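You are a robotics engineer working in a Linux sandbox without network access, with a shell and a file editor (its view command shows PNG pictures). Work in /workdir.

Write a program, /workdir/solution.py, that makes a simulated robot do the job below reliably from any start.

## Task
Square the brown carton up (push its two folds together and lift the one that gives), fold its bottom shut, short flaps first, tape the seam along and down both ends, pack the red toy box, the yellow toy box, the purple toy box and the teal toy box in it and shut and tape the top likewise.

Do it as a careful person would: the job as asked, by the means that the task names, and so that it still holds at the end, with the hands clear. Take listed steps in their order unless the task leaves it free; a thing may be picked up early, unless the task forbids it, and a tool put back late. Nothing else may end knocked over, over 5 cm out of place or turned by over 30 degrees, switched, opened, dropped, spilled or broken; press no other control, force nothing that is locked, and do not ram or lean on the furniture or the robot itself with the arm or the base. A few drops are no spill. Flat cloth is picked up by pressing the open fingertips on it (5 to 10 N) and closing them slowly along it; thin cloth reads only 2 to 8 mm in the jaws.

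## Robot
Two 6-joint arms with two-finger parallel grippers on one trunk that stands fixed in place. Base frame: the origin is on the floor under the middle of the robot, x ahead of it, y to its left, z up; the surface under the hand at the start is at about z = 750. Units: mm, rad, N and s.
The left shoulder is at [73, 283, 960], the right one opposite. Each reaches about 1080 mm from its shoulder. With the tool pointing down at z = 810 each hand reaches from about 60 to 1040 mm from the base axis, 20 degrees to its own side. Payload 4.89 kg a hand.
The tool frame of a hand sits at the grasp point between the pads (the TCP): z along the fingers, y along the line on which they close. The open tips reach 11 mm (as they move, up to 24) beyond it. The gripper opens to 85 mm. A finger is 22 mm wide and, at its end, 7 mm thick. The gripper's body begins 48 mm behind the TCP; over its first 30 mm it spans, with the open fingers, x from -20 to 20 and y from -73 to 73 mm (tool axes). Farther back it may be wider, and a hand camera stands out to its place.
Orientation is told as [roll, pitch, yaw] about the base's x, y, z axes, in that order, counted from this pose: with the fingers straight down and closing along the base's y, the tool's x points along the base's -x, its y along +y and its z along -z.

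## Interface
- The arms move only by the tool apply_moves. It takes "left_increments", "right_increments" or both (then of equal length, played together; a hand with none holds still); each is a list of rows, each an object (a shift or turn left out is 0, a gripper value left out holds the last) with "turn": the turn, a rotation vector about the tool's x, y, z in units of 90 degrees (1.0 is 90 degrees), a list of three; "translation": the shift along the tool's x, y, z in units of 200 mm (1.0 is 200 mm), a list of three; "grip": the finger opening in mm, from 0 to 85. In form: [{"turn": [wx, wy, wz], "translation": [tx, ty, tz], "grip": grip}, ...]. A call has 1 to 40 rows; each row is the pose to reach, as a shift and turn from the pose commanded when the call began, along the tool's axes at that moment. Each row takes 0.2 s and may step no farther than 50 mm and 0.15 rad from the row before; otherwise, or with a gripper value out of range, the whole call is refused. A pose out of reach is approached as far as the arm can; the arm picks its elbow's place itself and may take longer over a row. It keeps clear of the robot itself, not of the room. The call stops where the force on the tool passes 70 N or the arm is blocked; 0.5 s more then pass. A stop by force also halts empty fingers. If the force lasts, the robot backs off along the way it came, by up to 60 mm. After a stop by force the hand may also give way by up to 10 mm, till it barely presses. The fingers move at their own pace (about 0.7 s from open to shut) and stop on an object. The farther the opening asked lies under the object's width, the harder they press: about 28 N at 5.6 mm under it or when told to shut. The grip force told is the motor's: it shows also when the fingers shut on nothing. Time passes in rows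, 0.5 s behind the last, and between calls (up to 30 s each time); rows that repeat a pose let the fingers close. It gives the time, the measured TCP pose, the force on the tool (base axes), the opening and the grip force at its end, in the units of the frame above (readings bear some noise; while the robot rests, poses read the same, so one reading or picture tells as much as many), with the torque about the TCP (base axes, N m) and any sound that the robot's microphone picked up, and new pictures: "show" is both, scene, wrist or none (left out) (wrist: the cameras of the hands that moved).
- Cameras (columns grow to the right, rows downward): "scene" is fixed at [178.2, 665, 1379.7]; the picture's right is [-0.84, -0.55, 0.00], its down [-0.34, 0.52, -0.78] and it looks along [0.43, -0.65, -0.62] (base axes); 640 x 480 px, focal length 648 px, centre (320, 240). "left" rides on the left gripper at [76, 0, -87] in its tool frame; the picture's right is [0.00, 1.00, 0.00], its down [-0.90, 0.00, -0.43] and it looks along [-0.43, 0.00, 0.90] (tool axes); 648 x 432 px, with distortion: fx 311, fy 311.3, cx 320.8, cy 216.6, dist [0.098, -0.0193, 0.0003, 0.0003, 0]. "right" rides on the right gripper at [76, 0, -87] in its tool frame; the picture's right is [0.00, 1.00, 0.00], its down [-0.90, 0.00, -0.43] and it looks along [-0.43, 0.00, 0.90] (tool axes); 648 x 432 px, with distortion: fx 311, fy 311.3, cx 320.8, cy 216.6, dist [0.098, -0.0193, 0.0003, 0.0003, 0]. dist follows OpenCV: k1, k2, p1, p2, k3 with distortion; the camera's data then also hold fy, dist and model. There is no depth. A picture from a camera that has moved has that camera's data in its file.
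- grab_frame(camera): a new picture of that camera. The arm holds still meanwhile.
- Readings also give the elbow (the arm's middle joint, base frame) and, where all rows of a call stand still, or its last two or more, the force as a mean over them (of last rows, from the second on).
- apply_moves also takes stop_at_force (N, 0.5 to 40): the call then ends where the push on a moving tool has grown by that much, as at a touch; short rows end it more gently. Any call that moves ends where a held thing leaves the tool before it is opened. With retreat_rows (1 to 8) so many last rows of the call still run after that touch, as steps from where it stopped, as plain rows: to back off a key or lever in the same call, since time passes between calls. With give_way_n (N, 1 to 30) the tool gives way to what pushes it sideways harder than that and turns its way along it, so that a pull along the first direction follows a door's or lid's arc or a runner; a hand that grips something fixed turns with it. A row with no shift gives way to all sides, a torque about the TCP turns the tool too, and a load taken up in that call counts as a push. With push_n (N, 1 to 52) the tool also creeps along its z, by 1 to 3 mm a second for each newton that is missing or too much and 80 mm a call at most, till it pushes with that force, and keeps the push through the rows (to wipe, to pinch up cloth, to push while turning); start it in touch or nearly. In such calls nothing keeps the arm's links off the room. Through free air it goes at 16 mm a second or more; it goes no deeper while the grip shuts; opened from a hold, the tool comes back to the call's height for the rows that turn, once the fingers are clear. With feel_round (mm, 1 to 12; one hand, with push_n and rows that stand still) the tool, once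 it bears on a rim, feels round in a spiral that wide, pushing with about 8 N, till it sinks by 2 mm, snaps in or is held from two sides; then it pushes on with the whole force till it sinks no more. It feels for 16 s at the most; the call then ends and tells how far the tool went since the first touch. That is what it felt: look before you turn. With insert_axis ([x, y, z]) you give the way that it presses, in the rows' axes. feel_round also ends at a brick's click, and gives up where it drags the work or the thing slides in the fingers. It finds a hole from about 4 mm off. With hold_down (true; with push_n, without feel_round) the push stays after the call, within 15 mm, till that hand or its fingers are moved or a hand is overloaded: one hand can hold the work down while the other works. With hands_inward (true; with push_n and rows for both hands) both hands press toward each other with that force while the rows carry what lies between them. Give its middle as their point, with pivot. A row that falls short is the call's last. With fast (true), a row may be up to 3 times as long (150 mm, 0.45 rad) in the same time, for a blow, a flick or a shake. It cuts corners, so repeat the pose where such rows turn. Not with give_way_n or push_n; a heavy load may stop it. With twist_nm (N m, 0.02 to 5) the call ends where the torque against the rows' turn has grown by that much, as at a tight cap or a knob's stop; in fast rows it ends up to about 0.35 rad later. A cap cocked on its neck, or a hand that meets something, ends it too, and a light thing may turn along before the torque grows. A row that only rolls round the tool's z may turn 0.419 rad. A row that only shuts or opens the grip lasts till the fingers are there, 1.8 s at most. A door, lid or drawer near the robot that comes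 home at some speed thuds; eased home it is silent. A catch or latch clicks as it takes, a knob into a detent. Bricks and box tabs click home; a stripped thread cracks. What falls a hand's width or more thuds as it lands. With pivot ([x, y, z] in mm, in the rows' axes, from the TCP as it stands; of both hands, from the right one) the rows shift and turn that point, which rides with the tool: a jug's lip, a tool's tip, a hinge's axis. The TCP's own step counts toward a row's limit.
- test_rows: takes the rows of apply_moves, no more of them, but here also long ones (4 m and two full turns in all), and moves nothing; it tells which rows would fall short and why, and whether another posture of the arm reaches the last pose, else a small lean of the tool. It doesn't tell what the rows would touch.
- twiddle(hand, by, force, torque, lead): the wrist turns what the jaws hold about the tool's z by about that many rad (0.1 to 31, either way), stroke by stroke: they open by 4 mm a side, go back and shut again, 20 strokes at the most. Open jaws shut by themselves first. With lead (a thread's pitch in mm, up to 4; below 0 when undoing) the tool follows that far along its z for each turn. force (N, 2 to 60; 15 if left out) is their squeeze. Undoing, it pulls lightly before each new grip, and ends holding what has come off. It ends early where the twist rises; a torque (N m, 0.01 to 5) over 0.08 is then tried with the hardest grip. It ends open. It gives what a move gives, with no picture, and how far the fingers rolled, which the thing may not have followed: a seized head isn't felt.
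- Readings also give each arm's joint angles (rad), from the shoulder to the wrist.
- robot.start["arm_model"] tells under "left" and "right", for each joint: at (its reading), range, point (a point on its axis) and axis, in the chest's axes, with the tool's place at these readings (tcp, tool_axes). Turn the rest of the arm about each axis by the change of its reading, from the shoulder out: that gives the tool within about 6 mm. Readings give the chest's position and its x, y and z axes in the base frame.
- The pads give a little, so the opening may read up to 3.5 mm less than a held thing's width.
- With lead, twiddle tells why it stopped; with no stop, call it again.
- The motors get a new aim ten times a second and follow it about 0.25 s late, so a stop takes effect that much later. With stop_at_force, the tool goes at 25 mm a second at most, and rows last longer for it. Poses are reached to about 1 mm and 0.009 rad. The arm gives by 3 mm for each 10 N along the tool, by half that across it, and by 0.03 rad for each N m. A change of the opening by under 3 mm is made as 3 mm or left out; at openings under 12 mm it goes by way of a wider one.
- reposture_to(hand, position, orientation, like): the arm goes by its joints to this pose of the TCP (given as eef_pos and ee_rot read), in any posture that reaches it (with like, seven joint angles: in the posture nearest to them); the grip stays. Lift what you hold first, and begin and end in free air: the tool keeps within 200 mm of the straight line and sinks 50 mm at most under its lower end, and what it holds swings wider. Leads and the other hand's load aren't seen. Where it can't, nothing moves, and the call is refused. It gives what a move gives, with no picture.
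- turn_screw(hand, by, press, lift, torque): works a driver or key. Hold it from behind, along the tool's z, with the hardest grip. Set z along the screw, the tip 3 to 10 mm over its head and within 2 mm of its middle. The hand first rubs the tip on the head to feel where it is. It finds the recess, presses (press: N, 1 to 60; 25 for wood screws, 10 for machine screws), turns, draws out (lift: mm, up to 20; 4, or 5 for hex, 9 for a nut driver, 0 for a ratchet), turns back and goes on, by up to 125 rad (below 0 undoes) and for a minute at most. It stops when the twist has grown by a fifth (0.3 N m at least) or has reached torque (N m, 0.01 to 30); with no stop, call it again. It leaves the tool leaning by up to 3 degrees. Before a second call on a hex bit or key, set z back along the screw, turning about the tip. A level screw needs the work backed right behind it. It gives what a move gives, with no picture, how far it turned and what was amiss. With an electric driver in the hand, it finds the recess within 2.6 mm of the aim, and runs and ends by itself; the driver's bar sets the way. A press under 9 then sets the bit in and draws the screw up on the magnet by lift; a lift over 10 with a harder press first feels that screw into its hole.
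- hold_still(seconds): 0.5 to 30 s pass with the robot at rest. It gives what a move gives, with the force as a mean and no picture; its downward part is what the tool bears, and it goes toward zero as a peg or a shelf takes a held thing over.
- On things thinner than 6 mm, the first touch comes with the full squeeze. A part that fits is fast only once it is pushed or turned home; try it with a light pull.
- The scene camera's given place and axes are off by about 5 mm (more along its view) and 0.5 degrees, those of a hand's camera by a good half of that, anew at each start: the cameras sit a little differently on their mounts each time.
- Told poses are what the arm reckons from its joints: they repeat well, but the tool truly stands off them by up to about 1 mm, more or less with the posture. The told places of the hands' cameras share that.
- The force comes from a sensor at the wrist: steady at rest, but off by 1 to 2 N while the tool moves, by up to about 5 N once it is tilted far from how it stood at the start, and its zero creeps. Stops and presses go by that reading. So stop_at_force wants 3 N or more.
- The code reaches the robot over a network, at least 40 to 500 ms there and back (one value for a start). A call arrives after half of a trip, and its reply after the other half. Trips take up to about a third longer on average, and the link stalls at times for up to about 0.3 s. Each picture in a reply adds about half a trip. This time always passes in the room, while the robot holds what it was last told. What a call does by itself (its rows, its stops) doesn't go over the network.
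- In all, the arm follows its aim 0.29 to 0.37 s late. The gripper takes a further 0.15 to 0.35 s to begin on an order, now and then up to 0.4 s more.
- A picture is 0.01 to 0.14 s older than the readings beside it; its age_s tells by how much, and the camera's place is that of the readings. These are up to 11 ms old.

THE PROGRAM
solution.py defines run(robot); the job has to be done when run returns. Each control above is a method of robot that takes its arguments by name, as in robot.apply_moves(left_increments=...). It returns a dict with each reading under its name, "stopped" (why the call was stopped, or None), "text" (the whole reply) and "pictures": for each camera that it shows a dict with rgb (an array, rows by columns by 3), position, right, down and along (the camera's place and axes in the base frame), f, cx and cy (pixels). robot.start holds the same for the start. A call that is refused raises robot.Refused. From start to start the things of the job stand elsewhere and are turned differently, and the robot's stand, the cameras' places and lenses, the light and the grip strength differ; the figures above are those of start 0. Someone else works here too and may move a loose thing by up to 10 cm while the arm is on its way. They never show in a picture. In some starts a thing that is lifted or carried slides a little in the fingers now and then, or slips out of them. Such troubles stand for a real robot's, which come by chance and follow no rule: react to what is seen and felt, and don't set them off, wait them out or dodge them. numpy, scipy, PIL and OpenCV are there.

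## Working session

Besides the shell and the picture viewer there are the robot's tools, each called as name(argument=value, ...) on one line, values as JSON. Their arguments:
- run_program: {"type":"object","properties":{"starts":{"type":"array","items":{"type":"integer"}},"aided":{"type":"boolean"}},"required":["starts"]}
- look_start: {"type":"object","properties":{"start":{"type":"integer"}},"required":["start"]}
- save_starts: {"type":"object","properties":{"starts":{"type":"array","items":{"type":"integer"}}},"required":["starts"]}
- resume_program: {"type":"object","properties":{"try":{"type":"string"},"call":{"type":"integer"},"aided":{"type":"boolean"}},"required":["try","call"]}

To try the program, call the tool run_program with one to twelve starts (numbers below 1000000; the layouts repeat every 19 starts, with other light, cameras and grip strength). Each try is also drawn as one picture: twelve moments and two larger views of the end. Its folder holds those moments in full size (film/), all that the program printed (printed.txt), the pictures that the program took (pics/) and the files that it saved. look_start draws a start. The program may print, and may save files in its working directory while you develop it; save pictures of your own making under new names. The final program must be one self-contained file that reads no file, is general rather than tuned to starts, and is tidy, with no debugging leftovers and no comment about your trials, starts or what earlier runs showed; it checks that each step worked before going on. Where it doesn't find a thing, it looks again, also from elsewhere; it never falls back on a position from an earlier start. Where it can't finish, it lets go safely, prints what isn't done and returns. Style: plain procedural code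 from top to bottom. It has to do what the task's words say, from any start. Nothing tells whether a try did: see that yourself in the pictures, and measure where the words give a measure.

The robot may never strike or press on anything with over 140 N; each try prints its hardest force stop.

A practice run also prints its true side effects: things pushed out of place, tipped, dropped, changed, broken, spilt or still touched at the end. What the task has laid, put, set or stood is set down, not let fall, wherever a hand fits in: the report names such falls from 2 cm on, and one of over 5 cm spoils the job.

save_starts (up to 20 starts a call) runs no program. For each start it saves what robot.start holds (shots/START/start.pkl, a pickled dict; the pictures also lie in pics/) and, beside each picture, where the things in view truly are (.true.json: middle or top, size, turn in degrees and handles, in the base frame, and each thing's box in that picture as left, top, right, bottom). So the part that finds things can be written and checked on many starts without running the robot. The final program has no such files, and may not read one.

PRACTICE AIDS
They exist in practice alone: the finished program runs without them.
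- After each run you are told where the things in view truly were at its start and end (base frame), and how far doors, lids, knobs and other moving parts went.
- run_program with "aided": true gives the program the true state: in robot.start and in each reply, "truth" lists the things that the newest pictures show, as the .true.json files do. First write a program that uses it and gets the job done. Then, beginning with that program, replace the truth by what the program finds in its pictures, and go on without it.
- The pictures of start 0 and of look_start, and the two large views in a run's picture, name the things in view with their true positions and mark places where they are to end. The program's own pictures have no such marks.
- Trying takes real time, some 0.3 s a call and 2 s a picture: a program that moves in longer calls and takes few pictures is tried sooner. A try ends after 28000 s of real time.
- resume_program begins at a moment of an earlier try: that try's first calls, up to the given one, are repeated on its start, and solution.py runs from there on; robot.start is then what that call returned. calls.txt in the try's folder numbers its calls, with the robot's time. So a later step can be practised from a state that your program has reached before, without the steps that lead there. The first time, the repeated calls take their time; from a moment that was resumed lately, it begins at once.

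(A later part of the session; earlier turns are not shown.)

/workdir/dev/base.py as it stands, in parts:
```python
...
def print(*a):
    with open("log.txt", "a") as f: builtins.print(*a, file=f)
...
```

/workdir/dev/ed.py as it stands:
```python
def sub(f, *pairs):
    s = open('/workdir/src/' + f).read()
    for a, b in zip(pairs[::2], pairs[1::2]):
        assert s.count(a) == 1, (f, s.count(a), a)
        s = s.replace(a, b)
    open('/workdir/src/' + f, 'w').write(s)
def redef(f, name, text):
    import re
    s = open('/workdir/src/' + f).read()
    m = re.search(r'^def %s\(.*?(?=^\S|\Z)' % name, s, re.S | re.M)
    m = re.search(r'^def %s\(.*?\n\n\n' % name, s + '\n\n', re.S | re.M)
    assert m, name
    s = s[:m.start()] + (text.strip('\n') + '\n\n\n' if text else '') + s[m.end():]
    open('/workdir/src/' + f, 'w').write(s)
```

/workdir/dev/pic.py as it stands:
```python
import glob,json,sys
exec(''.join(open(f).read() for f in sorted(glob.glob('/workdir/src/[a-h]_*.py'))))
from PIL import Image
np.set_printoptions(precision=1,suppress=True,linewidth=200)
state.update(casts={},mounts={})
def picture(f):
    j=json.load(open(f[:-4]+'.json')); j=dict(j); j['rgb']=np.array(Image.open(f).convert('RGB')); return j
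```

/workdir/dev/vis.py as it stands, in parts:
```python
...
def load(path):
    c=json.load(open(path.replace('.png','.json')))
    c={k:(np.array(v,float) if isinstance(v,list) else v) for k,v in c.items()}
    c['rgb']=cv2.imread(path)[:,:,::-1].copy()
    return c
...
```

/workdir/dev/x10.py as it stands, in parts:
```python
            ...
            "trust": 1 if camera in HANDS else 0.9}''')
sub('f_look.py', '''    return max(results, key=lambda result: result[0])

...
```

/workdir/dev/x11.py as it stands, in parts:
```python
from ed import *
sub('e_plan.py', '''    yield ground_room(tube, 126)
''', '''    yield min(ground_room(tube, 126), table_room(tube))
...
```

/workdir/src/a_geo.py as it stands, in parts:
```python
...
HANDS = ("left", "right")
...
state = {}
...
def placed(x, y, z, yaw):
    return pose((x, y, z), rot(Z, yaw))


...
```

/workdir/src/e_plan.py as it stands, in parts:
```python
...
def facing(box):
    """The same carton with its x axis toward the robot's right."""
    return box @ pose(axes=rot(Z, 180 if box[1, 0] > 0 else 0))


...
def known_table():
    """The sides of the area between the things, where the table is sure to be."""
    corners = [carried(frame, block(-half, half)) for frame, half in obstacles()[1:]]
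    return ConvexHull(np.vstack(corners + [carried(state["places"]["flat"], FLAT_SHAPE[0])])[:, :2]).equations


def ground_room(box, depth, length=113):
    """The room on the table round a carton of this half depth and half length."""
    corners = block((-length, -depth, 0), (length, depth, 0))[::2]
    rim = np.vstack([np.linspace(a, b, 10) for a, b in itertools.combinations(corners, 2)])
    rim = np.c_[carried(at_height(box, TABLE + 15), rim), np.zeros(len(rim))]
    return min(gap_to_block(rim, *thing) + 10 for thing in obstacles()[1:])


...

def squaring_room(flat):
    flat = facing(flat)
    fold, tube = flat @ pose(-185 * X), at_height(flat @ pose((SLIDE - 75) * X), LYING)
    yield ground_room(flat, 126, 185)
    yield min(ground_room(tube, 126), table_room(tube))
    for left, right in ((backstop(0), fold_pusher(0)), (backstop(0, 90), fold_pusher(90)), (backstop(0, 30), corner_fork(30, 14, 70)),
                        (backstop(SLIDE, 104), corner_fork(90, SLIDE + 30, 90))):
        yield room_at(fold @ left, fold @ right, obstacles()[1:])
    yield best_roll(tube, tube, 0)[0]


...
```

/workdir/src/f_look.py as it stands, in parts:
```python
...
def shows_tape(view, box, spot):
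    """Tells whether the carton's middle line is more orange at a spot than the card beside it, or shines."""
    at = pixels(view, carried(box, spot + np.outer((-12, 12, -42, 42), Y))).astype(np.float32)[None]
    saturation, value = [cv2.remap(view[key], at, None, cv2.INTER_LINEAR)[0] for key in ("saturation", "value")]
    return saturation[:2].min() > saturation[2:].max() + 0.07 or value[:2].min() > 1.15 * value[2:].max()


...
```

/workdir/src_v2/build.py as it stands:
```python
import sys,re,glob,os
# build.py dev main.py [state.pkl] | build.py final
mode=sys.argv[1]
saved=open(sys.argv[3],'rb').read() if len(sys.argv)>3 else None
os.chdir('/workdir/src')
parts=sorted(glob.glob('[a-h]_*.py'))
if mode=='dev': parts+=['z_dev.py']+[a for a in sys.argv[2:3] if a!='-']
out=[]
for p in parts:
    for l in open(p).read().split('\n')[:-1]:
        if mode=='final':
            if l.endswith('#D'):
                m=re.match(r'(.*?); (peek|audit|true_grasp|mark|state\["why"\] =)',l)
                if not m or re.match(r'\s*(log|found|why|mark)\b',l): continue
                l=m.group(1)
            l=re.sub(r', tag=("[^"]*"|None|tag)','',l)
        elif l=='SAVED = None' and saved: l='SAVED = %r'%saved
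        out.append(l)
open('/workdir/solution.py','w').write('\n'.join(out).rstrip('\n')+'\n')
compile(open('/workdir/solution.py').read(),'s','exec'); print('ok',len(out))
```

View /workdir/view/a.png

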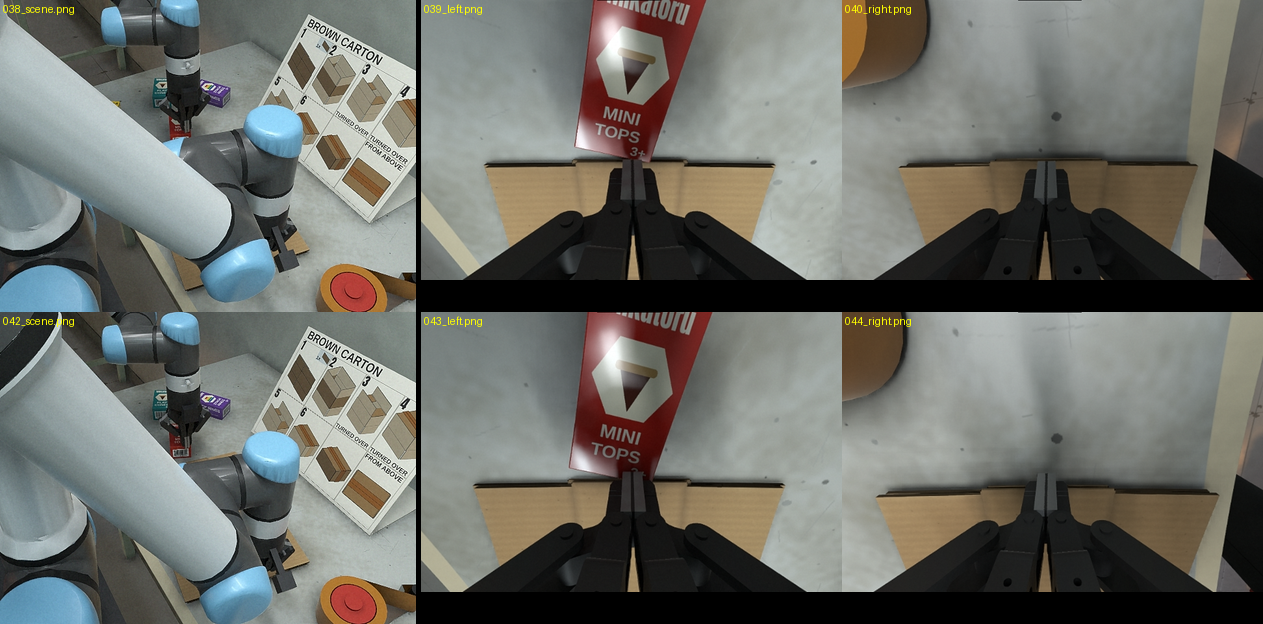

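```bash
cd /workdir/runs; grep -B12 -A14 "TROUBLE" 073_start12/log.txt | cut -c1-190; grep -h "MOVED\|GLANCE" 07[23]_*/log.txt | cut -c1-200
```

```text
#352 t709 look at carton | L 356,60,1002 F-1,1,1 w85 | R 428,-329,1001 F-0,-1,-0 w85
      carton 0 0.96/713
      audit #354 box err [0.9 0.5 0. ] 0.0 bB=89 lB=89 rB=89 bW=89 lW=90 rW=90
      here 34
#355 t714 look down | L 595,30,1070 F1,0,0 w85 | R 321,-580,1119 F0,-0,-0 w85
      found yellow 0.97 621,34,44 err 1.6,1.6,-0.1
#357 t718 over toy | L 607,48,850 F0,0,1 w72
      found yellow 0.98 620,33,44 err 1.4,1.0,-0.2
#360 t723 down | L 607,48,780 F0,-0,0 w72
#361 t726 shut | L 607,48,780 F0,0,1 w45
#362 t728 shut | L 607,48,780 F0,0,1 w32
#363 t730 missed | L 607,48,780 F0,0,1 w64
TROUBLE the fingers missed the yellow toy box
      peek #366 bB=89 fB=89 lB=89 bW=89 lW=90 rW=90
#367 t732  | R 320,-581,1165 F0,-0,-0 w85
#368 t733  | L 607,48,825 F0,0,-0 w64
#370 t740  | L 319,580,1120 F0,0,0 w64 | R 320,-581,1119 F-1,0,0 w85
#371 t744 lookout | L 392,170,1155 F0,0,0 w85 | R 393,-401,1154 F-0,-0,0 w85
      GLANCE
      found yellow 0.90 587,-39,44 err 1.2,-0.2,-0.8
#375 t750 look at carton | L 356,60,1003 F-2,0,1 w85 | R 428,-329,1002 F-1,-1,0 w85
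      carton 0 0.96/713
      audit #377 box err [1.2 0.6 0. ] 0.0 bB=89 lB=89 rB=89 bW=89 lW=90 rW=90
      here 31
#378 t754 look down | L 567,-38,1070 F0,0,0 w85 | R 320,-581,1120 F-0,-0,-0 w85
      found yellow 0.96 588,-38,45 err 2.0,1.1,-0.2
#381 t762 over toy | L 602,-52,851 F0,-0,1 w72
      GLANCE
      GLANCE
      audit #365 box err [1.7 0.5 0. ] 0.1 bB=90 fB=89 lB=89 rB=89 bW=89 lW=90 rW=90 MOVED red 5.6,23.7,-0.4
      audit #26 box err [-1.2  0.9 -6. ] 0.3 bW=178 lW=2 rW=2 MOVED leaflet 6.0,-106.0,2.0
      GLANCE
      audit #18 box err [-2.6 -1.4 -6. ] -0.6 bW=178 lW=2 rW=2 MOVED yellow -8.4,23.9,1.0
      GLANCE
      GLANCE
      audit #150 box err [-1.8 -1.1  0. ] -0.5 bB=37 fB=43 lB=86 rB=86 bW=90 lW=89 rW=89 MOVED yellow -8.5,23.9,0.7
      GLANCE
      GLANCE
      GLANCE
      GLANCE
      GLANCE
```

```bash
cd /workdir/dev; cat > fg.py <<'E'
from pic import *
import pickle
L=pickle.load(open('layouts.pkl','rb'))
G={2:(516,-671),3:(1016,-428),5:(466,-521),6:(466,-471),8:(416,-521),9:(416,-521),11:(516,-521),12:(466,-421),14:(566,-671),15:(516,-621),17:(566,-621),18:(466,-521)}
for k,g in G.items(): L[k]['gun']=placed(*g,779,55 if k==3 else 10)
for k in range(19):
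    state.update(places=dict(L[k]),barred={h:[] for h in HANDS},held=None,taped=set()); state['table']=known_table(); flat=facing(state['places'].pop('flat'))
    print(k,'finger gap %.0f'%(ground_room(flat,9,185+30)-10),'flat gap %.0f'%(ground_room(flat,126,185)-10),np.round(list(squaring_room(flat))))
E
python3 fg.py
```

```text
0 finger gap 10 flat gap 9 [19. 26. 10. 34. 73. 90.  9.]
1 finger gap 61 flat gap 32 [42. 87. 34. 29. 34. 67. 12.]
2 finger gap 51 flat gap 77 [87. 94. 51. 35. 71. 74.  9.]
3 finger gap 14 flat gap 10 [20. 29. 23.  8. 23. 24. 45.]
4 finger gap 42 flat gap 19 [29. 39. 36. 33. 43. 63.  9.]
5 finger gap 20 flat gap -1 [ 9. 11. 23. 34. 70. 64.  9.]
6 finger gap 31 flat gap 21 [31. 40. 32. 16. 32. 40. 10.]
7 finger gap 15 flat gap 24 [34. 50. 20. 29. 38. 67.  9.]
8 finger gap 26 flat gap 22 [32. 95. 23.  8. 23. 33. 15.]
9 finger gap 51 flat gap 54 [ 64. 125.  30.  25.  38.  59.  37.]
10 finger gap 17 flat gap 14 [24. 94. 17.  4. 17. 27.  9.]
11 finger gap 44 flat gap 29 [39. 39. 51. 35. 58. 65.  9.]
12 finger gap 43 flat gap 26 [36. 54. 45. 51. 99. 94.  9.]
13 finger gap 36 flat gap 39 [49. 96. 21. 10. 21. 44.  9.]
14 finger gap 59 flat gap 10 [20. 87. 25. 21. 25. 59. 12.]
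15 finger gap 31 flat gap 9 [19. 25. 25. 14. 29. 50. 27.]
16 finger gap 29 flat gap 36 [ 46.  63.  26.  13. -38. -90. -89.]
17 finger gap 11 flat gap 40 [50. 65. 21.  9. 21. 22. 21.]
18 finger gap -7 flat gap 21 [31. 77.  6.  1.  6.  9. 25.]
```

```bash
cd /workdir/dev; cat > x13.py <<'E'
from ed import *
sub('e_plan.py', '''    yield ground_room(flat, 126, 185)
    yield min(''', '''    yield min(ground_room(flat, 126, 185), ground_room(flat, 9, 215) - 21)
    yield min(''', '''def squaring_room(flat):
''', '''def squaring_room(flat):
    """The room for the flat carton, for the fingertips beside its folds and for the tube that it becomes."""
''')
sub('f_look.py', '''    return saturation[:2].min() > saturation[2:].max() + 0.07 or value[:2].min() > 1.15 * value[2:].max()''',
'''    return any(level[:2].min() > 1.15 * level[2:].max() for level in (saturation * value, value))''')
E
python3 x13.py; cd ../src; python3 build.py dev -
```

```text
ok 1785
```

run_program(starts=[37,36,38,29,35,22])

```text
start 37: the program ran to its end; ended at 1397 s after 615 calls; force stops 0; side effects: none; picture: runs/074_start37/film.png
truly, at the start (base frame, mm): red toy box middle [481.0, 73.0, 770.0], turned -25.0 degrees; brown carton inside top [402.0, -99.0, 828.0], turned -101.0 degrees; yellow toy box middle [333.0, 246.0, 770.0], turned 55.0 degrees; purple toy box middle [636.0, 169.0, 770.0], turned 30.0 degrees; teal toy box middle [519.0, 245.0, 770.0], turned -30.0 degrees; leaflet middle [771.0, -185.0, 883.0], turned -90.0 degrees; brown carton left top flap middle [536.0, -89.0, 758.0], turned to 0.0 degrees (shut 90.0, open 0.0); brown carton front top flap middle [533.0, -125.0, 752.0], turned to 0.0 degrees (shut 90.0, open 0.0); brown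 carton back top flap middle [504.0, -272.0, 761.0], turned to 0.0 degrees (shut 90.0, open 0.0); brown carton left wall middle [453.0, -73.0, 758.0], turned to 2.0 degrees (shut 90.0, open 0.0); brown carton right top flap middle [494.0, -305.0, 754.0], turned to -0.0 degrees (shut 90.0, open 0.0); brown carton back wall middle [417.0, -255.0, 761.0], turned to 178.0 degrees (shut 90.0, open 0.0); brown carton right wall middle [410.0, -289.0, 754.0], turned to 2.0 degrees (shut 90.0, open 0.0); brown carton left bottom flap middle [369.0, -57.0, 758.0], turned to 0.0 degrees (shut 90.0, open 0.0); brown carton front bottom flap middle [359.0, -90.0, 752.0], turned to 0.0 degrees (shut 90.0, open 0.0); brown carton back bottom flap middle [330.0, -237.0, 761.0], turned to 0.0 degrees (shut 90.0, open 0.0)
truly, at the end (base frame, mm): brown carton middle [524.0, -222.0, 802.0], turned -122.0 degrees; red tape gun middle [483.0, -517.0, 779.0], turned 10.0 degrees; brown carton right top flap middle [419.0, -244.0, 849.0], turned to 89.7 degrees (shut 90.0, open 0.0); brown carton right wall middle [399.0, -277.0, 802.0], turned to 89.4 degrees (shut 90.0, open 0.0)
truly, parts that move: brown carton left top flap turns from 90 (shut) to 0 (open) degrees: 0 at the start, 0 to 90.3 on the way, 89.7 at the end; brown carton front top flap turns from 90 (shut) to 0 (open) degrees: 0 at the start, 0 to 90.3 on the way, 90 at the end; brown carton back top flap turns from 90 (shut) to 0 (open) degrees: 0 at the start, 0 to 90.3 on the way, 90 at the end; brown carton left wall turns from 90 (shut) to 0 (open) degrees: 2 at the start, 2 to 135 on the way, 89.4 at the end; brown carton right top flap turns from 90 (shut) to 0 (open) degrees: -0 at the start, -0 to 90 on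 the way, 89.7 at the end; brown carton back wall turns from 90 (shut) to 0 (open) degrees: 178 at the start, 45 to 178 on the way, 90.6 at the end; brown carton right wall turns from 90 (shut) to 0 (open) degrees: 2 at the start, 2 to 135 on the way, 89.4 at the end; brown carton left bottom flap turns from 90 (shut) to 0 (open) degrees: 0 at the start, 0 to 90.6 on the way, 89.7 at the end
Done: find the things on the table
Done: square the carton up
Done: stand it bottom up
Done: fold its bottom shut
Done: tape its bottom
Done: put the tape gun back
Done: turn the carton over
Done: pack the red toy box
Done: pack the yellow toy box
Done: pack the purple toy box
Done: pack the teal toy box
Done: fold its top shut
Done: tape its top
Done: put the tape gun back

start 36: the program ran to its end; ended at 1445 s after 630 calls; force stops 0; side effects: none; picture: runs/074_start36/film.png
truly, at the start (base frame, mm): brown carton middle [503.0, -231.0, 752.0], turned -96.0 degrees; red toy box middle [506.0, -50.0, 770.0], turned 77.0 degrees; brown carton inside top [458.0, -227.0, 828.0], turned -96.0 degrees; yellow toy box middle [446.0, 60.0, 770.0], turned 70.0 degrees; purple toy box middle [580.0, 76.0, 770.0], turned 98.0 degrees; teal toy box middle [665.0, 220.0, 770.0], turned -146.0 degrees; brown carton front top flap middle [591.0, -240.0, 752.0], turned to 0.0 degrees (shut 90.0, open 0.0); brown carton left top flap middle [591.0, -205.0, 758.0], turned to 0.0 degrees (shut 90.0, open 0.0); brown carton back top flap middle [576.0, -389.0, 761.0], turned to 0.0 degrees (shut 90.0, open 0.0); brown carton left wall middle [506.0, -196.0, 758.0], turned to 2.0 degrees (shut 90.0, open 0.0); brown carton back wall middle [487.0, -380.0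, 761.0], turned to 178.0 degrees (shut 90.0, open 0.0); leaflet middle [843.0, -226.0, 883.0], turned -97.0 degrees; brown carton left bottom flap middle [422.0, -188.0, 758.0], turned to 0.0 degrees (shut 90.0, open 0.0); brown carton front bottom flap middle [414.0, -222.0, 752.0], turned to 0.0 degrees (shut 90.0, open 0.0); brown carton back bottom flap middle [399.0, -371.0, 761.0], turned to 0.0 degrees (shut 90.0, open 0.0); red tape gun middle [566.0, -621.0, 779.0], turned 10.0 degrees
truly, at the end (base frame, mm): brown carton middle [597.0, -297.0, 802.0], turned -131.0 degrees; brown carton right top flap middle [491.0, -301.0, 849.0], turned to 89.7 degrees (shut 90.0, open 0.0); brown carton right wall middle [465.0, -330.0, 802.0], turned to 90.1 degrees (shut 90.0, open 0.0); red tape gun middle [585.0, -615.0, 779.0], turned 11.0 degrees
truly, parts that move: brown carton front top flap turns from 90 (shut) to 0 (open) degrees: 0 at the start, -0.4 to 90.3 on the way, 90 at the end; brown carton left top flap turns from 90 (shut) to 0 (open) degrees: 0 at the start, 0 to 90.6 on the way, 89.7 at the end; brown carton back top flap turns from 90 (shut) to 0 (open) degrees: 0 at the start, 0 to 90.3 on the way, 90 at the end; brown carton left wall turns from 90 (shut) to 0 (open) degrees: 2 at the start, 2 to 135 on the way, 90.1 at the end; brown carton back wall turns from 90 (shut) to 0 (open) degrees: 178 at the start, 45 to 178 on the way, 89.9 at the end; brown carton left bottom flap turns from 90 (shut) to 0 (open) degrees: 0 at the start, 0 to 91.3 on the way, 89.7 at the end; brown carton front bottom flap turns from 90 (shut) to 0 (open) degrees: 0 at the start, 0 to 90.3 on the way, 89.9 at the end; brown carton back bottom flap turns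 from 90 (shut) to 0 (open) degrees: 0 at the start, 0 to 90.3 on the way, 89.9 at the end
Done: find the things on the table
Done: square the carton up
Done: stand it bottom up
Done: fold its bottom shut
Done: tape its bottom
Done: put the tape gun back
Done: turn the carton over
Done: pack the red toy box
Done: pack the yellow toy box
Trouble: the purple toy box slipped out of the fingers
Done: pack the purple toy box
Done: pack the teal toy box
Done: fold its top shut
Done: tape its top
Done: put the tape gun back

start 38: the program ran to its end; ended at 1282 s after 597 calls; force stops 0; side effects: none; picture: runs/074_start38/film.png
truly, at the start (base frame, mm): brown carton middle [521.0, -210.0, 752.0], turned -95.0 degrees; red toy box middle [406.0, 64.0, 770.0], turned 171.0 degrees; brown carton inside top [477.0, -206.0, 828.0], turned -95.0 degrees; yellow toy box middle [465.0, 261.0, 770.0], turned -133.0 degrees; purple toy box middle [653.0, 79.0, 770.0], turned 80.0 degrees; teal toy box middle [538.0, 65.0, 770.0], turned 9.0 degrees; leaflet middle [856.0, -169.0, 883.0], turned -85.0 degrees; brown carton front top flap middle [610.0, -218.0, 752.0], turned to 0.0 degrees (shut 90.0, open 0.0); brown carton left top flap middle [609.0, -183.0, 758.0], turned to 0.0 degrees (shut 90.0, open 0.0); brown carton back top flap middle [596.0, -368.0, 761.0], turned to 0.0 degrees (shut 90.0, open 0.0); brown carton left wall middle [525.0, -175.0, 758.0], turned to 2.0 degrees (shut 90.0, open 0.0); brown carton back wall middle [507.0, -359.0, 761.0], turned to 178.0 degrees (shut 90.0, open 0.0); brown carton left bottom flap middle [440.0, -167.0, 758.0], turned to 0.0 degrees (shut 90.0, open 0.0); brown carton front bottom flap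 middle [433.0, -202.0, 752.0], turned to 0.0 degrees (shut 90.0, open 0.0); brown carton back bottom flap middle [419.0, -351.0, 761.0], turned to 0.0 degrees (shut 90.0, open 0.0); red tape gun middle [516.0, -571.0, 779.0], turned 10.0 degrees
truly, at the end (base frame, mm): brown carton middle [576.0, -338.0, 802.0], turned -131.0 degrees; brown carton right top flap middle [470.0, -343.0, 849.0], turned to 89.7 degrees (shut 90.0, open 0.0); brown carton right wall middle [445.0, -372.0, 802.0], turned to 90.2 degrees (shut 90.0, open 0.0); red tape gun middle [537.0, -569.0, 779.0], turned 9.0 degrees; brown carton front top flap middle [547.0, -313.0, 853.0], turned to 90.0 degrees (shut 90.0, open 0.0); brown carton back top flap middle [489.0, -262.0, 853.0], turned to 90.0 degrees (shut 90.0, open 0.0)
truly, parts that move: brown carton front top flap turns from 90 (shut) to 0 (open) degrees: 0 at the start, -0.5 to 90.3 on the way, 90 at the end; brown carton left top flap turns from 90 (shut) to 0 (open) degrees: 0 at the start, 0 to 90 on the way, 89.7 at the end; brown carton back top flap turns from 90 (shut) to 0 (open) degrees: 0 at the start, -0.3 to 90.3 on the way, 90 at the end; brown carton left wall turns from 90 (shut) to 0 (open) degrees: 2 at the start, 2 to 135 on the way, 90.2 at the end; brown carton back wall turns from 90 (shut) to 0 (open) degrees: 178 at the start, 45 to 178 on the way, 89.8 at the end; brown carton left bottom flap turns from 90 (shut) to 0 (open) degrees: 0 at the start, 0 to 91.3 on the way, 89.7 at the end; brown carton front bottom flap turns from 90 (shut) to 0 (open) degrees: 0 at the start, 0 to 90.3 on the way, 90 at the end; brown carton back bottom flap turns from 90 (shut) to 0 (open) degrees: 0 at the start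, 0 to 90.3 on the way, 90 at the end
Done: find the things on the table
Done: square the carton up
Done: stand it bottom up
Done: fold its bottom shut
Done: tape its bottom
Done: put the tape gun back
Done: turn the carton over
Done: pack the red toy box
Done: pack the yellow toy box
Done: pack the purple toy box
Done: pack the teal toy box
Done: fold its top shut
Done: tape its top
Done: put the tape gun back

start 29: the program ran to its end; ended at 564 s after 241 calls; force stops 0; side effects: none; picture: runs/074_start29/film.png
truly, at the start (base frame, mm): brown carton middle [343.0, -178.0, 752.0], turned -82.0 degrees; red toy box middle [265.0, 10.0, 770.0], turned 22.0 degrees; brown carton inside top [299.0, -185.0, 828.0], turned -82.0 degrees; yellow toy box middle [477.0, 18.0, 770.0], turned 180.0 degrees; purple toy box middle [604.0, 97.0, 770.0], turned -120.0 degrees; teal toy box middle [466.0, 198.0, 770.0], turned 54.0 degrees; leaflet middle [675.0, -203.0, 883.0], turned -75.0 degrees; brown carton back top flap middle [453.0, -314.0, 761.0], turned to 0.0 degrees (shut 90.0, open 0.0); brown carton back wall middle [365.0, -327.0, 761.0], turned to 178.0 degrees (shut 90.0, open 0.0); brown carton front top flap middle [431.0, -165.0, 752.0], turned to 0.0 degrees (shut 90.0, open 0.0); brown carton left top flap middle [422.0, -131.0, 758.0], turned to 0.0 degrees (shut 90.0, open 0.0); red tape gun middle [416.0, -571.0, 779.0], turned 10.0 degrees; brown carton back bottom flap middle [277.0, -340.0, 761.0], turned to 0.0 degrees (shut 90.0, open 0.0); brown carton left wall middle [338.0, -144.0, 758.0], turned to 2.0 degrees (shut 90.0, open 0.0); brown carton front bottom flap middle [255.0, -191.0, 752.0], turned to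 0.0 degrees (shut 90.0, open 0.0); brown carton left bottom flap middle [254.0, -156.0, 758.0], turned to 0.0 degrees (shut 90.0, open 0.0)
truly, at the end (base frame, mm): brown carton middle [355.0, -273.0, 752.0], turned -81.0 degrees; red toy box middle [265.0, 10.0, 770.0], turned 22.0 degrees; brown carton back bottom flap middle [275.0, -337.0, 895.0], turned to 1.6 degrees (shut 90.0, open 0.0); brown carton right bottom flap middle [292.0, -422.0, 823.0], turned to -0.0 degrees (shut 90.0, open 0.0); brown carton back wall middle [363.0, -324.0, 897.0], turned to 110.0 degrees (shut 90.0, open 0.0); brown carton right wall middle [376.0, -409.0, 824.0], turned to 70.0 degrees (shut 90.0, open 0.0); red tape gun middle [416.0, -571.0, 779.0], turned 10.0 degrees; brown carton back top flap middle [451.0, -310.0, 896.0], turned to 0.4 degrees (shut 90.0, open 0.0); brown carton right top flap middle [460.0, -396.0, 823.0], turned to -0.0 degrees (shut 90.0, open 0.0)
truly, parts that move: brown carton back top flap turns from 90 (shut) to 0 (open) degrees: 0 at the start, 0 to 0.4 on the way, 0.4 at the end; brown carton back wall turns from 90 (shut) to 0 (open) degrees: 178 at the start, 45 to 178 on the way, 110 at the end; brown carton front top flap turns from 90 (shut) to 0 (open) degrees: 0 at the start, 0 to 1.2 on the way, 0.9 at the end; brown carton left top flap turns from 90 (shut) to 0 (open) degrees: 0 at the start, 0 to 0 on the way, 0 at the end; brown carton back bottom flap turns from 90 (shut) to 0 (open) degrees: 0 at the start, 0 to 3.1 on the way, 1.6 at the end; brown carton left wall turns from 90 (shut) to 0 (open) degrees: 2 at the start, 2 to 135 on the way, 70.1 at the end; brown carton front bottom flap turns from 90 (shut) to 0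 (open) degrees: 0 at the start, 0 to 1.2 on the way, 0.5 at the end; brown carton left bottom flap turns from 90 (shut) to 0 (open) degrees: 0 at the start, 0 to 0 on the way, 0 at the end
Done: find the things on the table
Done: square the carton up
Not done: stand it bottom up; fold its bottom shut; tape its bottom; put the tape gun back; turn the carton over; pack the red toy box; pack the yellow toy box; pack the purple toy box; pack the teal toy box; fold its top shut; tape its top; put the tape gun back

start 35: the program ran to its end; ended at 1603 s after 653 calls; force stops 0; side effects: none; picture: runs/074_start35/film.png
truly, at the start (base frame, mm): brown carton middle [737.0, -164.0, 752.0], turned -41.0 degrees; red toy box middle [537.0, -128.0, 770.0], turned -35.0 degrees; brown carton inside top [708.0, -198.0, 828.0], turned -41.0 degrees; yellow toy box middle [397.0, 3.0, 770.0], turned 156.0 degrees; purple toy box middle [622.0, 18.0, 770.0], turned -15.0 degrees; teal toy box middle [719.0, 171.0, 770.0], turned 132.0 degrees; brown carton left bottom flap middle [655.0, -205.0, 758.0], turned to 0.0 degrees (shut 90.0, open 0.0); brown carton front bottom flap middle [678.0, -231.0, 752.0], turned to 0.0 degrees (shut 90.0, open 0.0); brown carton back bottom flap middle [791.0, -330.0, 761.0], turned to 0.0 degrees (shut 90.0, open 0.0); brown carton left wall middle [711.0, -141.0, 758.0], turned to 2.0 degrees (shut 90.0, open 0.0); brown carton back wall middle [850.0, -263.0, 761.0], turned to 178.0 degrees (shut 90.0, open 0.0); leaflet middle [993.0, 66.0, 883.0], turned -42.0 degrees; brown carton left top flap middle [767.0, -77.0, 758.0], turned to 0.0 degrees (shut 90.0, open 0.0)
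truly, at the end (base frame, mm): brown carton middle [735.0, -64.0, 802.0], turned -44.0 degrees
truly, parts that move: brown carton left bottom flap turns from 90 (shut) to 0 (open) degrees: 0 at the start, 0 to 90.5 on the way, 89.7 at the end; brown carton front bottom flap turns from 90 (shut) to 0 (open) degrees: 0 at the start, 0 to 90.3 on the way, 90 at the end; brown carton back bottom flap turns from 90 (shut) to 0 (open) degrees: 0 at the start, 0 to 90.3 on the way, 90 at the end; brown carton left wall turns from 90 (shut) to 0 (open) degrees: 2 at the start, 2 to 135 on the way, 90 at the end; brown carton back wall turns from 90 (shut) to 0 (open) degrees: 178 at the start, 45 to 178 on the way, 90 at the end; brown carton left top flap turns from 90 (shut) to 0 (open) degrees: 0 at the start, 0 to 90.6 on the way, 90 at the end; brown carton front top flap turns from 90 (shut) to 0 (open) degrees: 0 at the start, -0.8 to 90.3 on the way, 90.3 at the end; brown carton back top flap turns from 90 (shut) to 0 (open) degrees: 0 at the start, 0 to 90.3 on the way, 89.7 at the end
Done: find the things on the table
Done: square the carton up
Done: stand it bottom up
Done: fold its bottom shut
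Done: tape its bottom
Done: put the tape gun back
Done: turn the carton over
Done: pack the red toy box
Trouble: the yellow toy box has been moved
Done: pack the yellow toy box
Done: pack the purple toy box
Done: pack the teal toy box
Done: fold its top shut
Trouble: the right arm does not reach its way
Trouble: the right arm does not reach its way
Done: tape its top
Done: put the tape gun back

start 22: the program ran to its end; ended at 1488 s after 632 calls; force stops 0; side effects: none; picture: runs/074_start22/film.png
truly, at the start (base frame, mm): brown carton middle [775.0, -152.0, 752.0], turned -75.0 degrees; red toy box middle [541.0, 104.0, 770.0], turned -135.0 degrees; brown carton inside top [732.0, -164.0, 828.0], turned -75.0 degrees; yellow toy box middle [677.0, 7.0, 770.0], turned -73.0 degrees; purple toy box middle [452.0, 15.0, 770.0], turned -52.0 degrees; teal toy box middle [504.0, 224.0, 770.0], turned -70.0 degrees; brown carton back bottom flap middle [729.0, -320.0, 761.0], turned to 0.0 degrees (shut 90.0, open 0.0); brown carton front bottom flap middle [689.0, -176.0, 752.0], turned to 0.0 degrees (shut 90.0, open 0.0); brown carton left bottom flap middle [684.0, -141.0, 758.0], turned to 0.0 degrees (shut 90.0, open 0.0); brown carton back wall middle [814.0, -297.0, 761.0], turned to 178.0 degrees (shut 90.0, open 0.0); brown carton left wall middle [765.0, -118.0, 758.0], turned to 2.0 degrees (shut 90.0, open 0.0); leaflet middle [926.0, 88.0, 883.0], turned -56.0 degrees
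truly, at the end (base frame, mm): brown carton middle [744.0, -75.0, 802.0], turned -44.0 degrees
truly, parts that move: brown carton back bottom flap turns from 90 (shut) to 0 (open) degrees: 0 at the start, -0.1 to 90.3 on the way, 90 at the end; brown carton front bottom flap turns from 90 (shut) to 0 (open) degrees: 0 at the start, 0 to 90.3 on the way, 89.9 at the end; brown carton left bottom flap turns from 90 (shut) to 0 (open) degrees: 0 at the start, 0 to 90.8 on the way, 89.7 at the end; brown carton back wall turns from 90 (shut) to 0 (open) degrees: 178 at the start, 45.1 to 178 on the way, 90 at the end; brown carton left wall turns from 90 (shut) to 0 (open) degrees: 2 at the start, 2 to 134.9 on the way, 90 at the end; brown carton left top flap turns from 90 (shut) to 0 (open) degrees: 0 at the start, 0 to 90 on the way, 89.9 at the end; brown carton front top flap turns from 90 (shut) to 0 (open) degrees: 0 at the start, 0 to 90.2 on the way, 90.2 at the end; brown carton back top flap turns from 90 (shut) to 0 (open) degrees: 0 at the start, 0 to 90.3 on the way, 89.8 at the end
Done: find the things on the table
Done: square the carton up
Done: stand it bottom up
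Done: fold its bottom shut
Done: tape its bottom
Done: put the tape gun back
Done: turn the carton over
Done: pack the red toy box
Done: pack the yellow toy box
Done: pack the purple toy box
Done: pack the teal toy box
Done: fold its top shut
Done: tape its top
Done: put the tape gun back
```

```bash
cd /workdir/runs; sed -n '/square the carton/,$p' 074_start29/log.txt | cut -c1-200 | head -50; echo; grep -B9 -A3 "TROUBLE the right" 074_start35/log.txt | cut -c1-260
```

```text
==== #59 t145 cpu7 square the carton up
      carton 0 0.94/948 0.67/464
#60 t150 lookout | L 392,170,1155 F0,-1,-0 w85 | R 392,-400,1155 F-1,-0,0 w85
#64 t156 look at carton | L 294,-206,1028 F1,0,0 w85 | R 360,-594,1028 F-1,1,0 w85
      carton 0 0.94/951
      here 9
      best 20 [ 357.9 -253.3  828. ] -90
#68 t169 beside | L 361,-221,886 F-0,1,2 w0 | R 413,-558,887 F-0,0,-1 w0
#69 t173 near | L 365,-250,836 F-0,1,2 w0 | R 409,-529,836 F-1,0,-1 w0
#70 t174 squeeze | L 367,-256,836 e4/0.6 F-2,14,2 w0 | R 408,-523,837 e4/0.4 F1,-11,1 w0
#71 t179 turn | L 366,-120,846 e2/0.3 F-0,11,1 w0 | R 366,-388,846 e3/0.6 F-1,-10,-2 w0
#72 t181 set down | L 366,-120,836 e3/0.2 F-2,9,6 w0 | R 366,-387,836 e3/0.5 F-1,-8,5 w0
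#73 t182 loose | L 366,-113,835 F-0,1,1 w0 | R 366,-393,836 F-1,1,-1 w0
#74 t184 free | L 366,-83,886 F-0,1,1 w0 | R 365,-424,887 F-1,1,-1 w0
#76 t190 look at carton | L 305,-56,1028 F1,1,0 w85 | R 358,-457,1028 F-1,1,0 w85
      carton 0 0.93/955
#79 t196 beside | L 352,-99,888 F0,0,-0 w0 | R 354,-439,888 F-2,2,0 w0
#80 t199 near | L 353,-128,838 F1,0,-0 w0 | R 354,-411,838 F-2,1,0 w0
#81 t201 squeeze | L 352,-135,838 e3/0.4 F-0,10,0 w0 | R 355,-405,839 e4/0.3 F-1,-8,-0 w0
#82 t205 turn | L 368,-135,891 e2/0.1 F-1,9,1 w0 | R 370,-403,891 e3/0.4 F-1,-7,-0 w0 TXT the right upper arm leant on something, up to 5 N
#83 t207 set down | L 368,-135,880 e3/0.1 F-0,9,1 w0 | R 370,-403,880 e3/0.4 F-1,-8,1 w0
#84 t208 loose | L 366,-129,880 F-1,0,2 w0 | R 370,-409,881 F-0,1,-1 w0
#85 t210 free | L 366,-98,931 F-0,0,2 w0 | R 370,-439,931 F-0,1,-2 w0
#87 t217 look at carton | L 303,-73,1027 F0,0,0 w85 | R 307,-466,1028 F-1,1,0 w85
      carton 0 0.92/880 0.66/423
#90 t222 lookout | L 392,170,1155 F-0,-0,0 w85 | R 392,-400,1156 F-0,-0,0 w85
#94 t228 look at carton | L 287,-103,1027 F1,0,0 w85 | R 335,-493,1028 F-1,0,0 w85
      carton 0 0.93/927
      here 16
      best 27 [ 357.9 -253.3  828. ] -90
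#98 t239 beside | L 349,-121,887 F0,1,2 w0 | R 391,-459,886 F-1,0,-0 w0
#99 t242 near | L 353,-150,836 F0,1,1 w0 | R 388,-430,836 F-0,-1,-2 w0
#100 t244 squeeze | L 354,-156,836 e4/0.7 F-2,16,4 w0 | R 388,-424,837 e5/0.3 F-0,-13,1 w0
#101 t247 turn | L 366,-120,845 e2/0.4 F0,10,1 w0 | R 367,-388,846 e3/0.5 F-0,-9,-2 w0
#102 t248 set down | L 367,-120,836 e3/0.2 F-1,10,7 w0 | R 367,-388,837 e4/0.3 F-1,-8,5 w0
#103 t250 loose | L 366,-114,836 F0,0,1 w0 | R 366,-394,836 F-1,1,-1 w0
#104 t251 free | L 366,-83,886 F0,1,1 w0 | R 366,-424,886 F-1,1,-1 w0
#106 t258 look at carton | L 306,-56,1028 F1,0,0 w85 | R 358,-457,1028 F-1,1,0 w85
      carton 0 0.93/953
#109 t263 beside | L 353,-98,888 F0,0,0 w0 | R 354,-440,889 F-2,1,1 w0
#110 t267 near | L 354,-127,838 F1,1,-0 w0 | R 354,-410,838 F-2,2,0 w0
#111 t269 squeeze | L 353,-135,838 e3/0.4 F1,10,0 w0 | R 354,-404,839 e4/0.6 F-2,-8,0 w0
#112 t273 turn | L 369,-135,891 e3/0.3 F0,10,1 w0 | R 369,-403,891 e3/0.4 F-1,-9,-1 w0 TXT the right upper arm leant on something, up to 5 N
#113 t275 set down | L 369,-135,880 e3/0.3 F-0,8,1 w0 | R 368,-403,880 e3/0.4 F-1,-7,0 w0
#114 t276 loose | L 368,-129,881 F-0,0,2 w0 | R 369,-409,881 F-0,1,-2 w0
#115 t278 free | L 368,-99,930 F-0,0,2 w0 | R 368,-440,931 F-1,1,-1 w0
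#117 t285 look at carton | L 305,-72,1028 F0,0,0 w85 | R 306,-466,1027 F-1,1,-0 w85
      carton 0 0.91/860 0.66/412
#120 t289 lookout | L 393,170,1155 F0,-0,0 w85 | R 393,-400,1155 F-1,0,-0 w85
#124 t296 look at carton | L 279,-106,1028 F1,0,0 w85 | R 337,-496,1028 F-1,0,0 w85

      [123, -56, 43] d -1.6 F [ 3.1 -1.1 -1.3] w22.1
      [123, -56, 46] d -0.3 F [ 3.8 -1.1 -1.4] w22.1
#615 t1516 None | R 516,43,974 e3/1.4 F-6,6,0 w22 TXT heard: snap
      [123, -56, 49] d 0.4 F [ 7.  -0.3  0.7] w22.1
#616 t1518 off | R 490,70,1052 F-0,1,-2 w22 TXT right hand out of reach, approached as far as the arm can: row 8 (row 8: the arm would meet the other arm; short by 9.0 mm and 0.0 rad)
#617 t1520 off | R 490,70,1051 F-0,1,-2 w22 TXT right hand out of reach, approached as far as the arm can: row 1 (row 1: the arm would meet the other arm; short by 12.0 mm and 0.0 rad)
#618 t1521 off | R 490,70,1051 F-0,1,-2 w22 TXT right hand out of reach, approached as far as the arm can: row 1 (row 1: the arm would meet the other arm; short by 12.0 mm and 0.0 rad)
#619 t1522 off | R 490,70,1051 F-0,1,-2 w22 TXT right hand out of reach, approached as far as the arm can: row 1 (row 1: the arm would meet the other arm; short by 12.0 mm and 0.0 rad)
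#620 t1523 off | R 490,70,1051 F-1,1,-2 w22 TXT right hand out of reach, approached as far as the arm can: row 1 (row 1: the arm would meet the other arm; short by 12.0 mm and 0.0 rad)
TROUBLE the right arm does not reach its way
#621 t1524  | R 483,69,1055 F0,1,-2 w22 TXT right hand out of reach, approached as far as the arm can: row 1 (row 1: the arm would meet the other arm; short by 8.0 mm and 0.0 rad)
#622 t1526  | R 481,68,1056 F-0,1,-2 w22 TXT right hand out of reach, approached as far as the arm can: row 1 (row 1: the arm would meet the other arm; short by 8.0 mm and 0.0 rad)
#623 t1527  | R 481,68,1056 F-0,1,-2 w22 TXT right hand out of reach, approached as far as the arm can: row 1 (row 1: the arm would meet the other arm; short by 10.0 mm and 0.0 rad)
```

View /workdir/runs/074_start29/film.png

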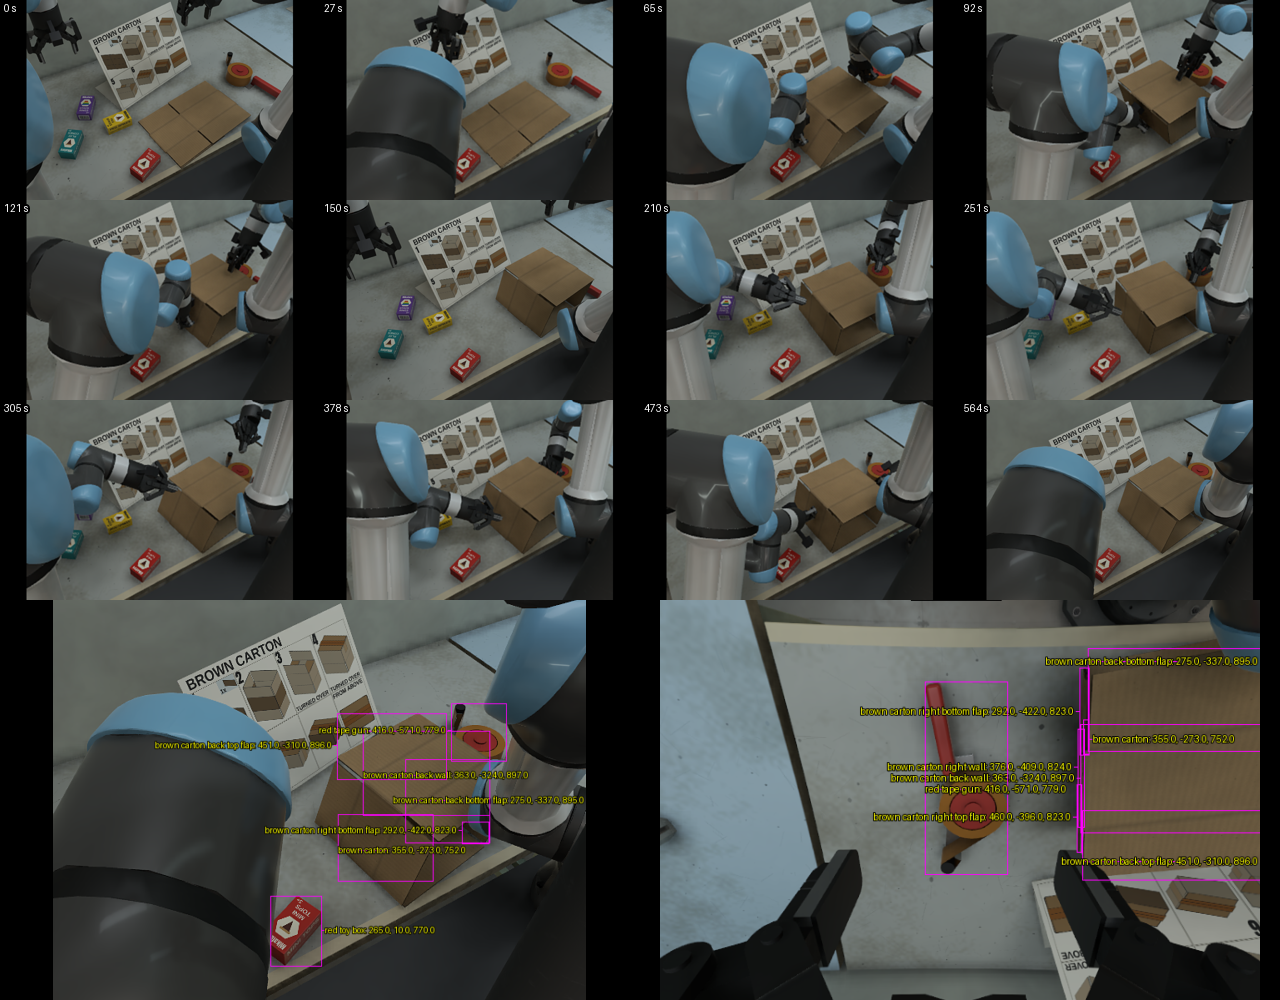

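```bash
cd /workdir/runs; grep -H "leant" 06[4-9]*/log.txt 07*/log.txt | sed 's/F[-0-9,]* w[0-9]*//g' | cut -c1-190 | awk -F: '{c[$1]++; if(c[$1]<=2)print}'; echo; grep -H "out of reach" 06[4-9]*/log.txt 07*/log.txt | sed 's/F[-0-9,]* w[0-9]*//g;s/out of reach, approached as far as the arm can//' | cut -c1-210 | awk -F: '{c[$1]++; if(c[$1]<=2)print}'; grep -A16 "TROUBLE the right" 074_start35/log.txt | tail -22 | cut -c1-170; grep "here\|best" 074_start35/log.txt | tr -s ' ' | tr '\n' ';'
```

```text
064_start13/log.txt:#619 t1383 None | R 474,1,1043 e4/1.7  TXT the left forearm leant on something, up to 8 N
064_start13/log.txt:#620 t1384 None | R 475,1,1058 e4/1.7  TXT the left forearm leant on something, up to 9 N / heard: rip
065_start10/log.txt:#84 t184 turn | L 372,-126,891 e2/0.2  | R 372,-394,891 e3/0.0  TXT the right upper arm leant on something, up to 4 N
074_start29/log.txt:#82 t205 turn | L 368,-135,891 e2/0.1  | R 370,-403,891 e3/0.4  TXT the right upper arm leant on something, up to 5 N
074_start29/log.txt:#112 t273 turn | L 369,-135,891 e3/0.3  | R 369,-403,891 e3/0.4  TXT the right upper arm leant on something, up to 5 N

064_start13/log.txt:#190 t442 free | R 265,-403,1029  TXT right hand : row 2 (row 2: the arm would meet the robot's body; short by 5.0 mm and 0.0 rad)
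064_start13/log.txt:#191 t443 free | R 265,-404,1027  TXT right hand : row 1 (row 1: the arm would meet the robot's body; short by 4.0 mm and 0.0 rad)
065_start8/log.txt:#308 t595 near | L 321,35,861  | R 434,-271,854  TXT left hand : row 3 (row 3: the arm would meet the robot's body; short by 8.0 mm and 0.0 rad)
065_start8/log.txt:#309 t596 near | L 321,35,862  | R 435,-270,849  TXT left hand : row 1 (row 1: the arm would meet the robot's body; short by 9.0 mm and 0.0 rad)
067_start5/log.txt:#47 t111 down | R 282,-410,856  TXT right hand : row 2 (row 2: the arm would meet the robot's body; short by 16.0 mm and 0.0 rad)
067_start5/log.txt:#65 t142 down | R 282,-410,859  TXT right hand : row 1 (row 1: the arm would meet the robot's body; short by 5.0 mm and 0.0 rad)
069_start7/log.txt:#59 t171 tip | R 284,-401,850  TXT right hand : row 17 (row 17: the arm would meet the robot's body; short by 8.0 mm and 0.0 rad)
072_start9/log.txt:#578 t1308 beside | L 340,53,1071  | R 207,-253,1070  TXT right hand : row 15 (row 15: the arm would meet the robot's body; short by 8.0 mm and 0.07 rad)
072_start9/log.txt:#579 t1310 beside | L 354,43,1035  | R 242,-279,1041  TXT right hand : row 6 (row 6: the arm would meet the robot's body; short by 6.0 mm and 0.0 rad)
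074_start35/log.txt:#113 t300 over short | L 562,-96,1046  | R 807,-245,1049  TXT right hand : row 15 (row 15: joint 3 at its end (1 is at the shoulder); short by 8.0 mm and 0.0 rad)
074_start35/log.txt:#616 t1518 off | R 490,70,1052  TXT right hand : row 8 (row 8: the arm would meet the other arm; short by 9.0 mm and 0.0 rad)
TROUBLE the right arm does not reach its way
#621 t1524  | R 483,69,1055 F0,1,-2 w22 TXT right hand out of reach, approached as far as the arm can: row 1 (row 1: the arm would meet the other arm; short by 8.0 mm and
#622 t1526  | R 481,68,1056 F-0,1,-2 w22 TXT right hand out of reach, approached as far as the arm can: row 1 (row 1: the arm would meet the other arm; short by 8.0 mm an
#623 t1527  | R 481,68,1056 F-0,1,-2 w22 TXT right hand out of reach, approached as far as the arm can: row 1 (row 1: the arm would meet the other arm; short by 10.0 mm a
#624 t1528  | R 481,68,1056 F0,1,-2 w22 TXT right hand out of reach, approached as far as the arm can: row 1 (row 1: the arm would meet the other arm; short by 10.0 mm an
#625 t1529  | R 481,68,1056 F-0,1,-2 w22 TXT right hand out of reach, approached as far as the arm can: row 1 (row 1: the arm would meet the other arm; short by 10.0 mm a
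TROUBLE in back off the right arm does not reach its way
#626 t1531  | L 733,-116,898 F2,1,-2 w85
      route 1 room -40 of -42 other away
#628 t1539 other away | L 320,579,1120 F1,0,-0 w85
      route 1 room -19 of -42 over place
#630 t1550 over place | R 1002,-476,845 e4/0.8 F1,1,-3 w22
#631 t1554 lower | R 1002,-477,796 e3/0.6 F0,1,1 w22
#632 t1555 free | R 1000,-479,795 e3/0.5 F2,1,-0 w22
      felt 6.5 at 16.6
#642 t1573 open | R 1000,-479,781 e3/0.5 F1,1,1 w46
#643 t1575 up | R 1000,-479,898 e4/0.2 F1,1,0 w46
 here -92; best 26 [ 800.6 -200. 750. ] -70; here 22; here -113; best 11 [ 720.6 -180. 828. ] -80; here -151; best 9 [ 680.6 -180. 876. ] 150; here 17; best 22 [ 680.2 -177.7 876. ] 149; here -96; best 11 [ 720.6 -180. 876. ] -80; here 10; best 15 [ 722.1 -181.5 828. ] 100; here -55; best 12 [ 700.6 -120. 803. ] -110; here 12; best 17 [ 700.6 -121. 803. ] -110; here 12; best 17 [ 700.6 -120.9 803. ] -110; here 12; best 17 [ 700.7 -120.7 803. ] -110; here 13; best 34 [ 680.6 -100. 803. ] -110; here -134; best 17 [ 680.6 -120. 803. ] 135; here 16; best 21 [ 681.5 -120.8 803. ] 135;
```

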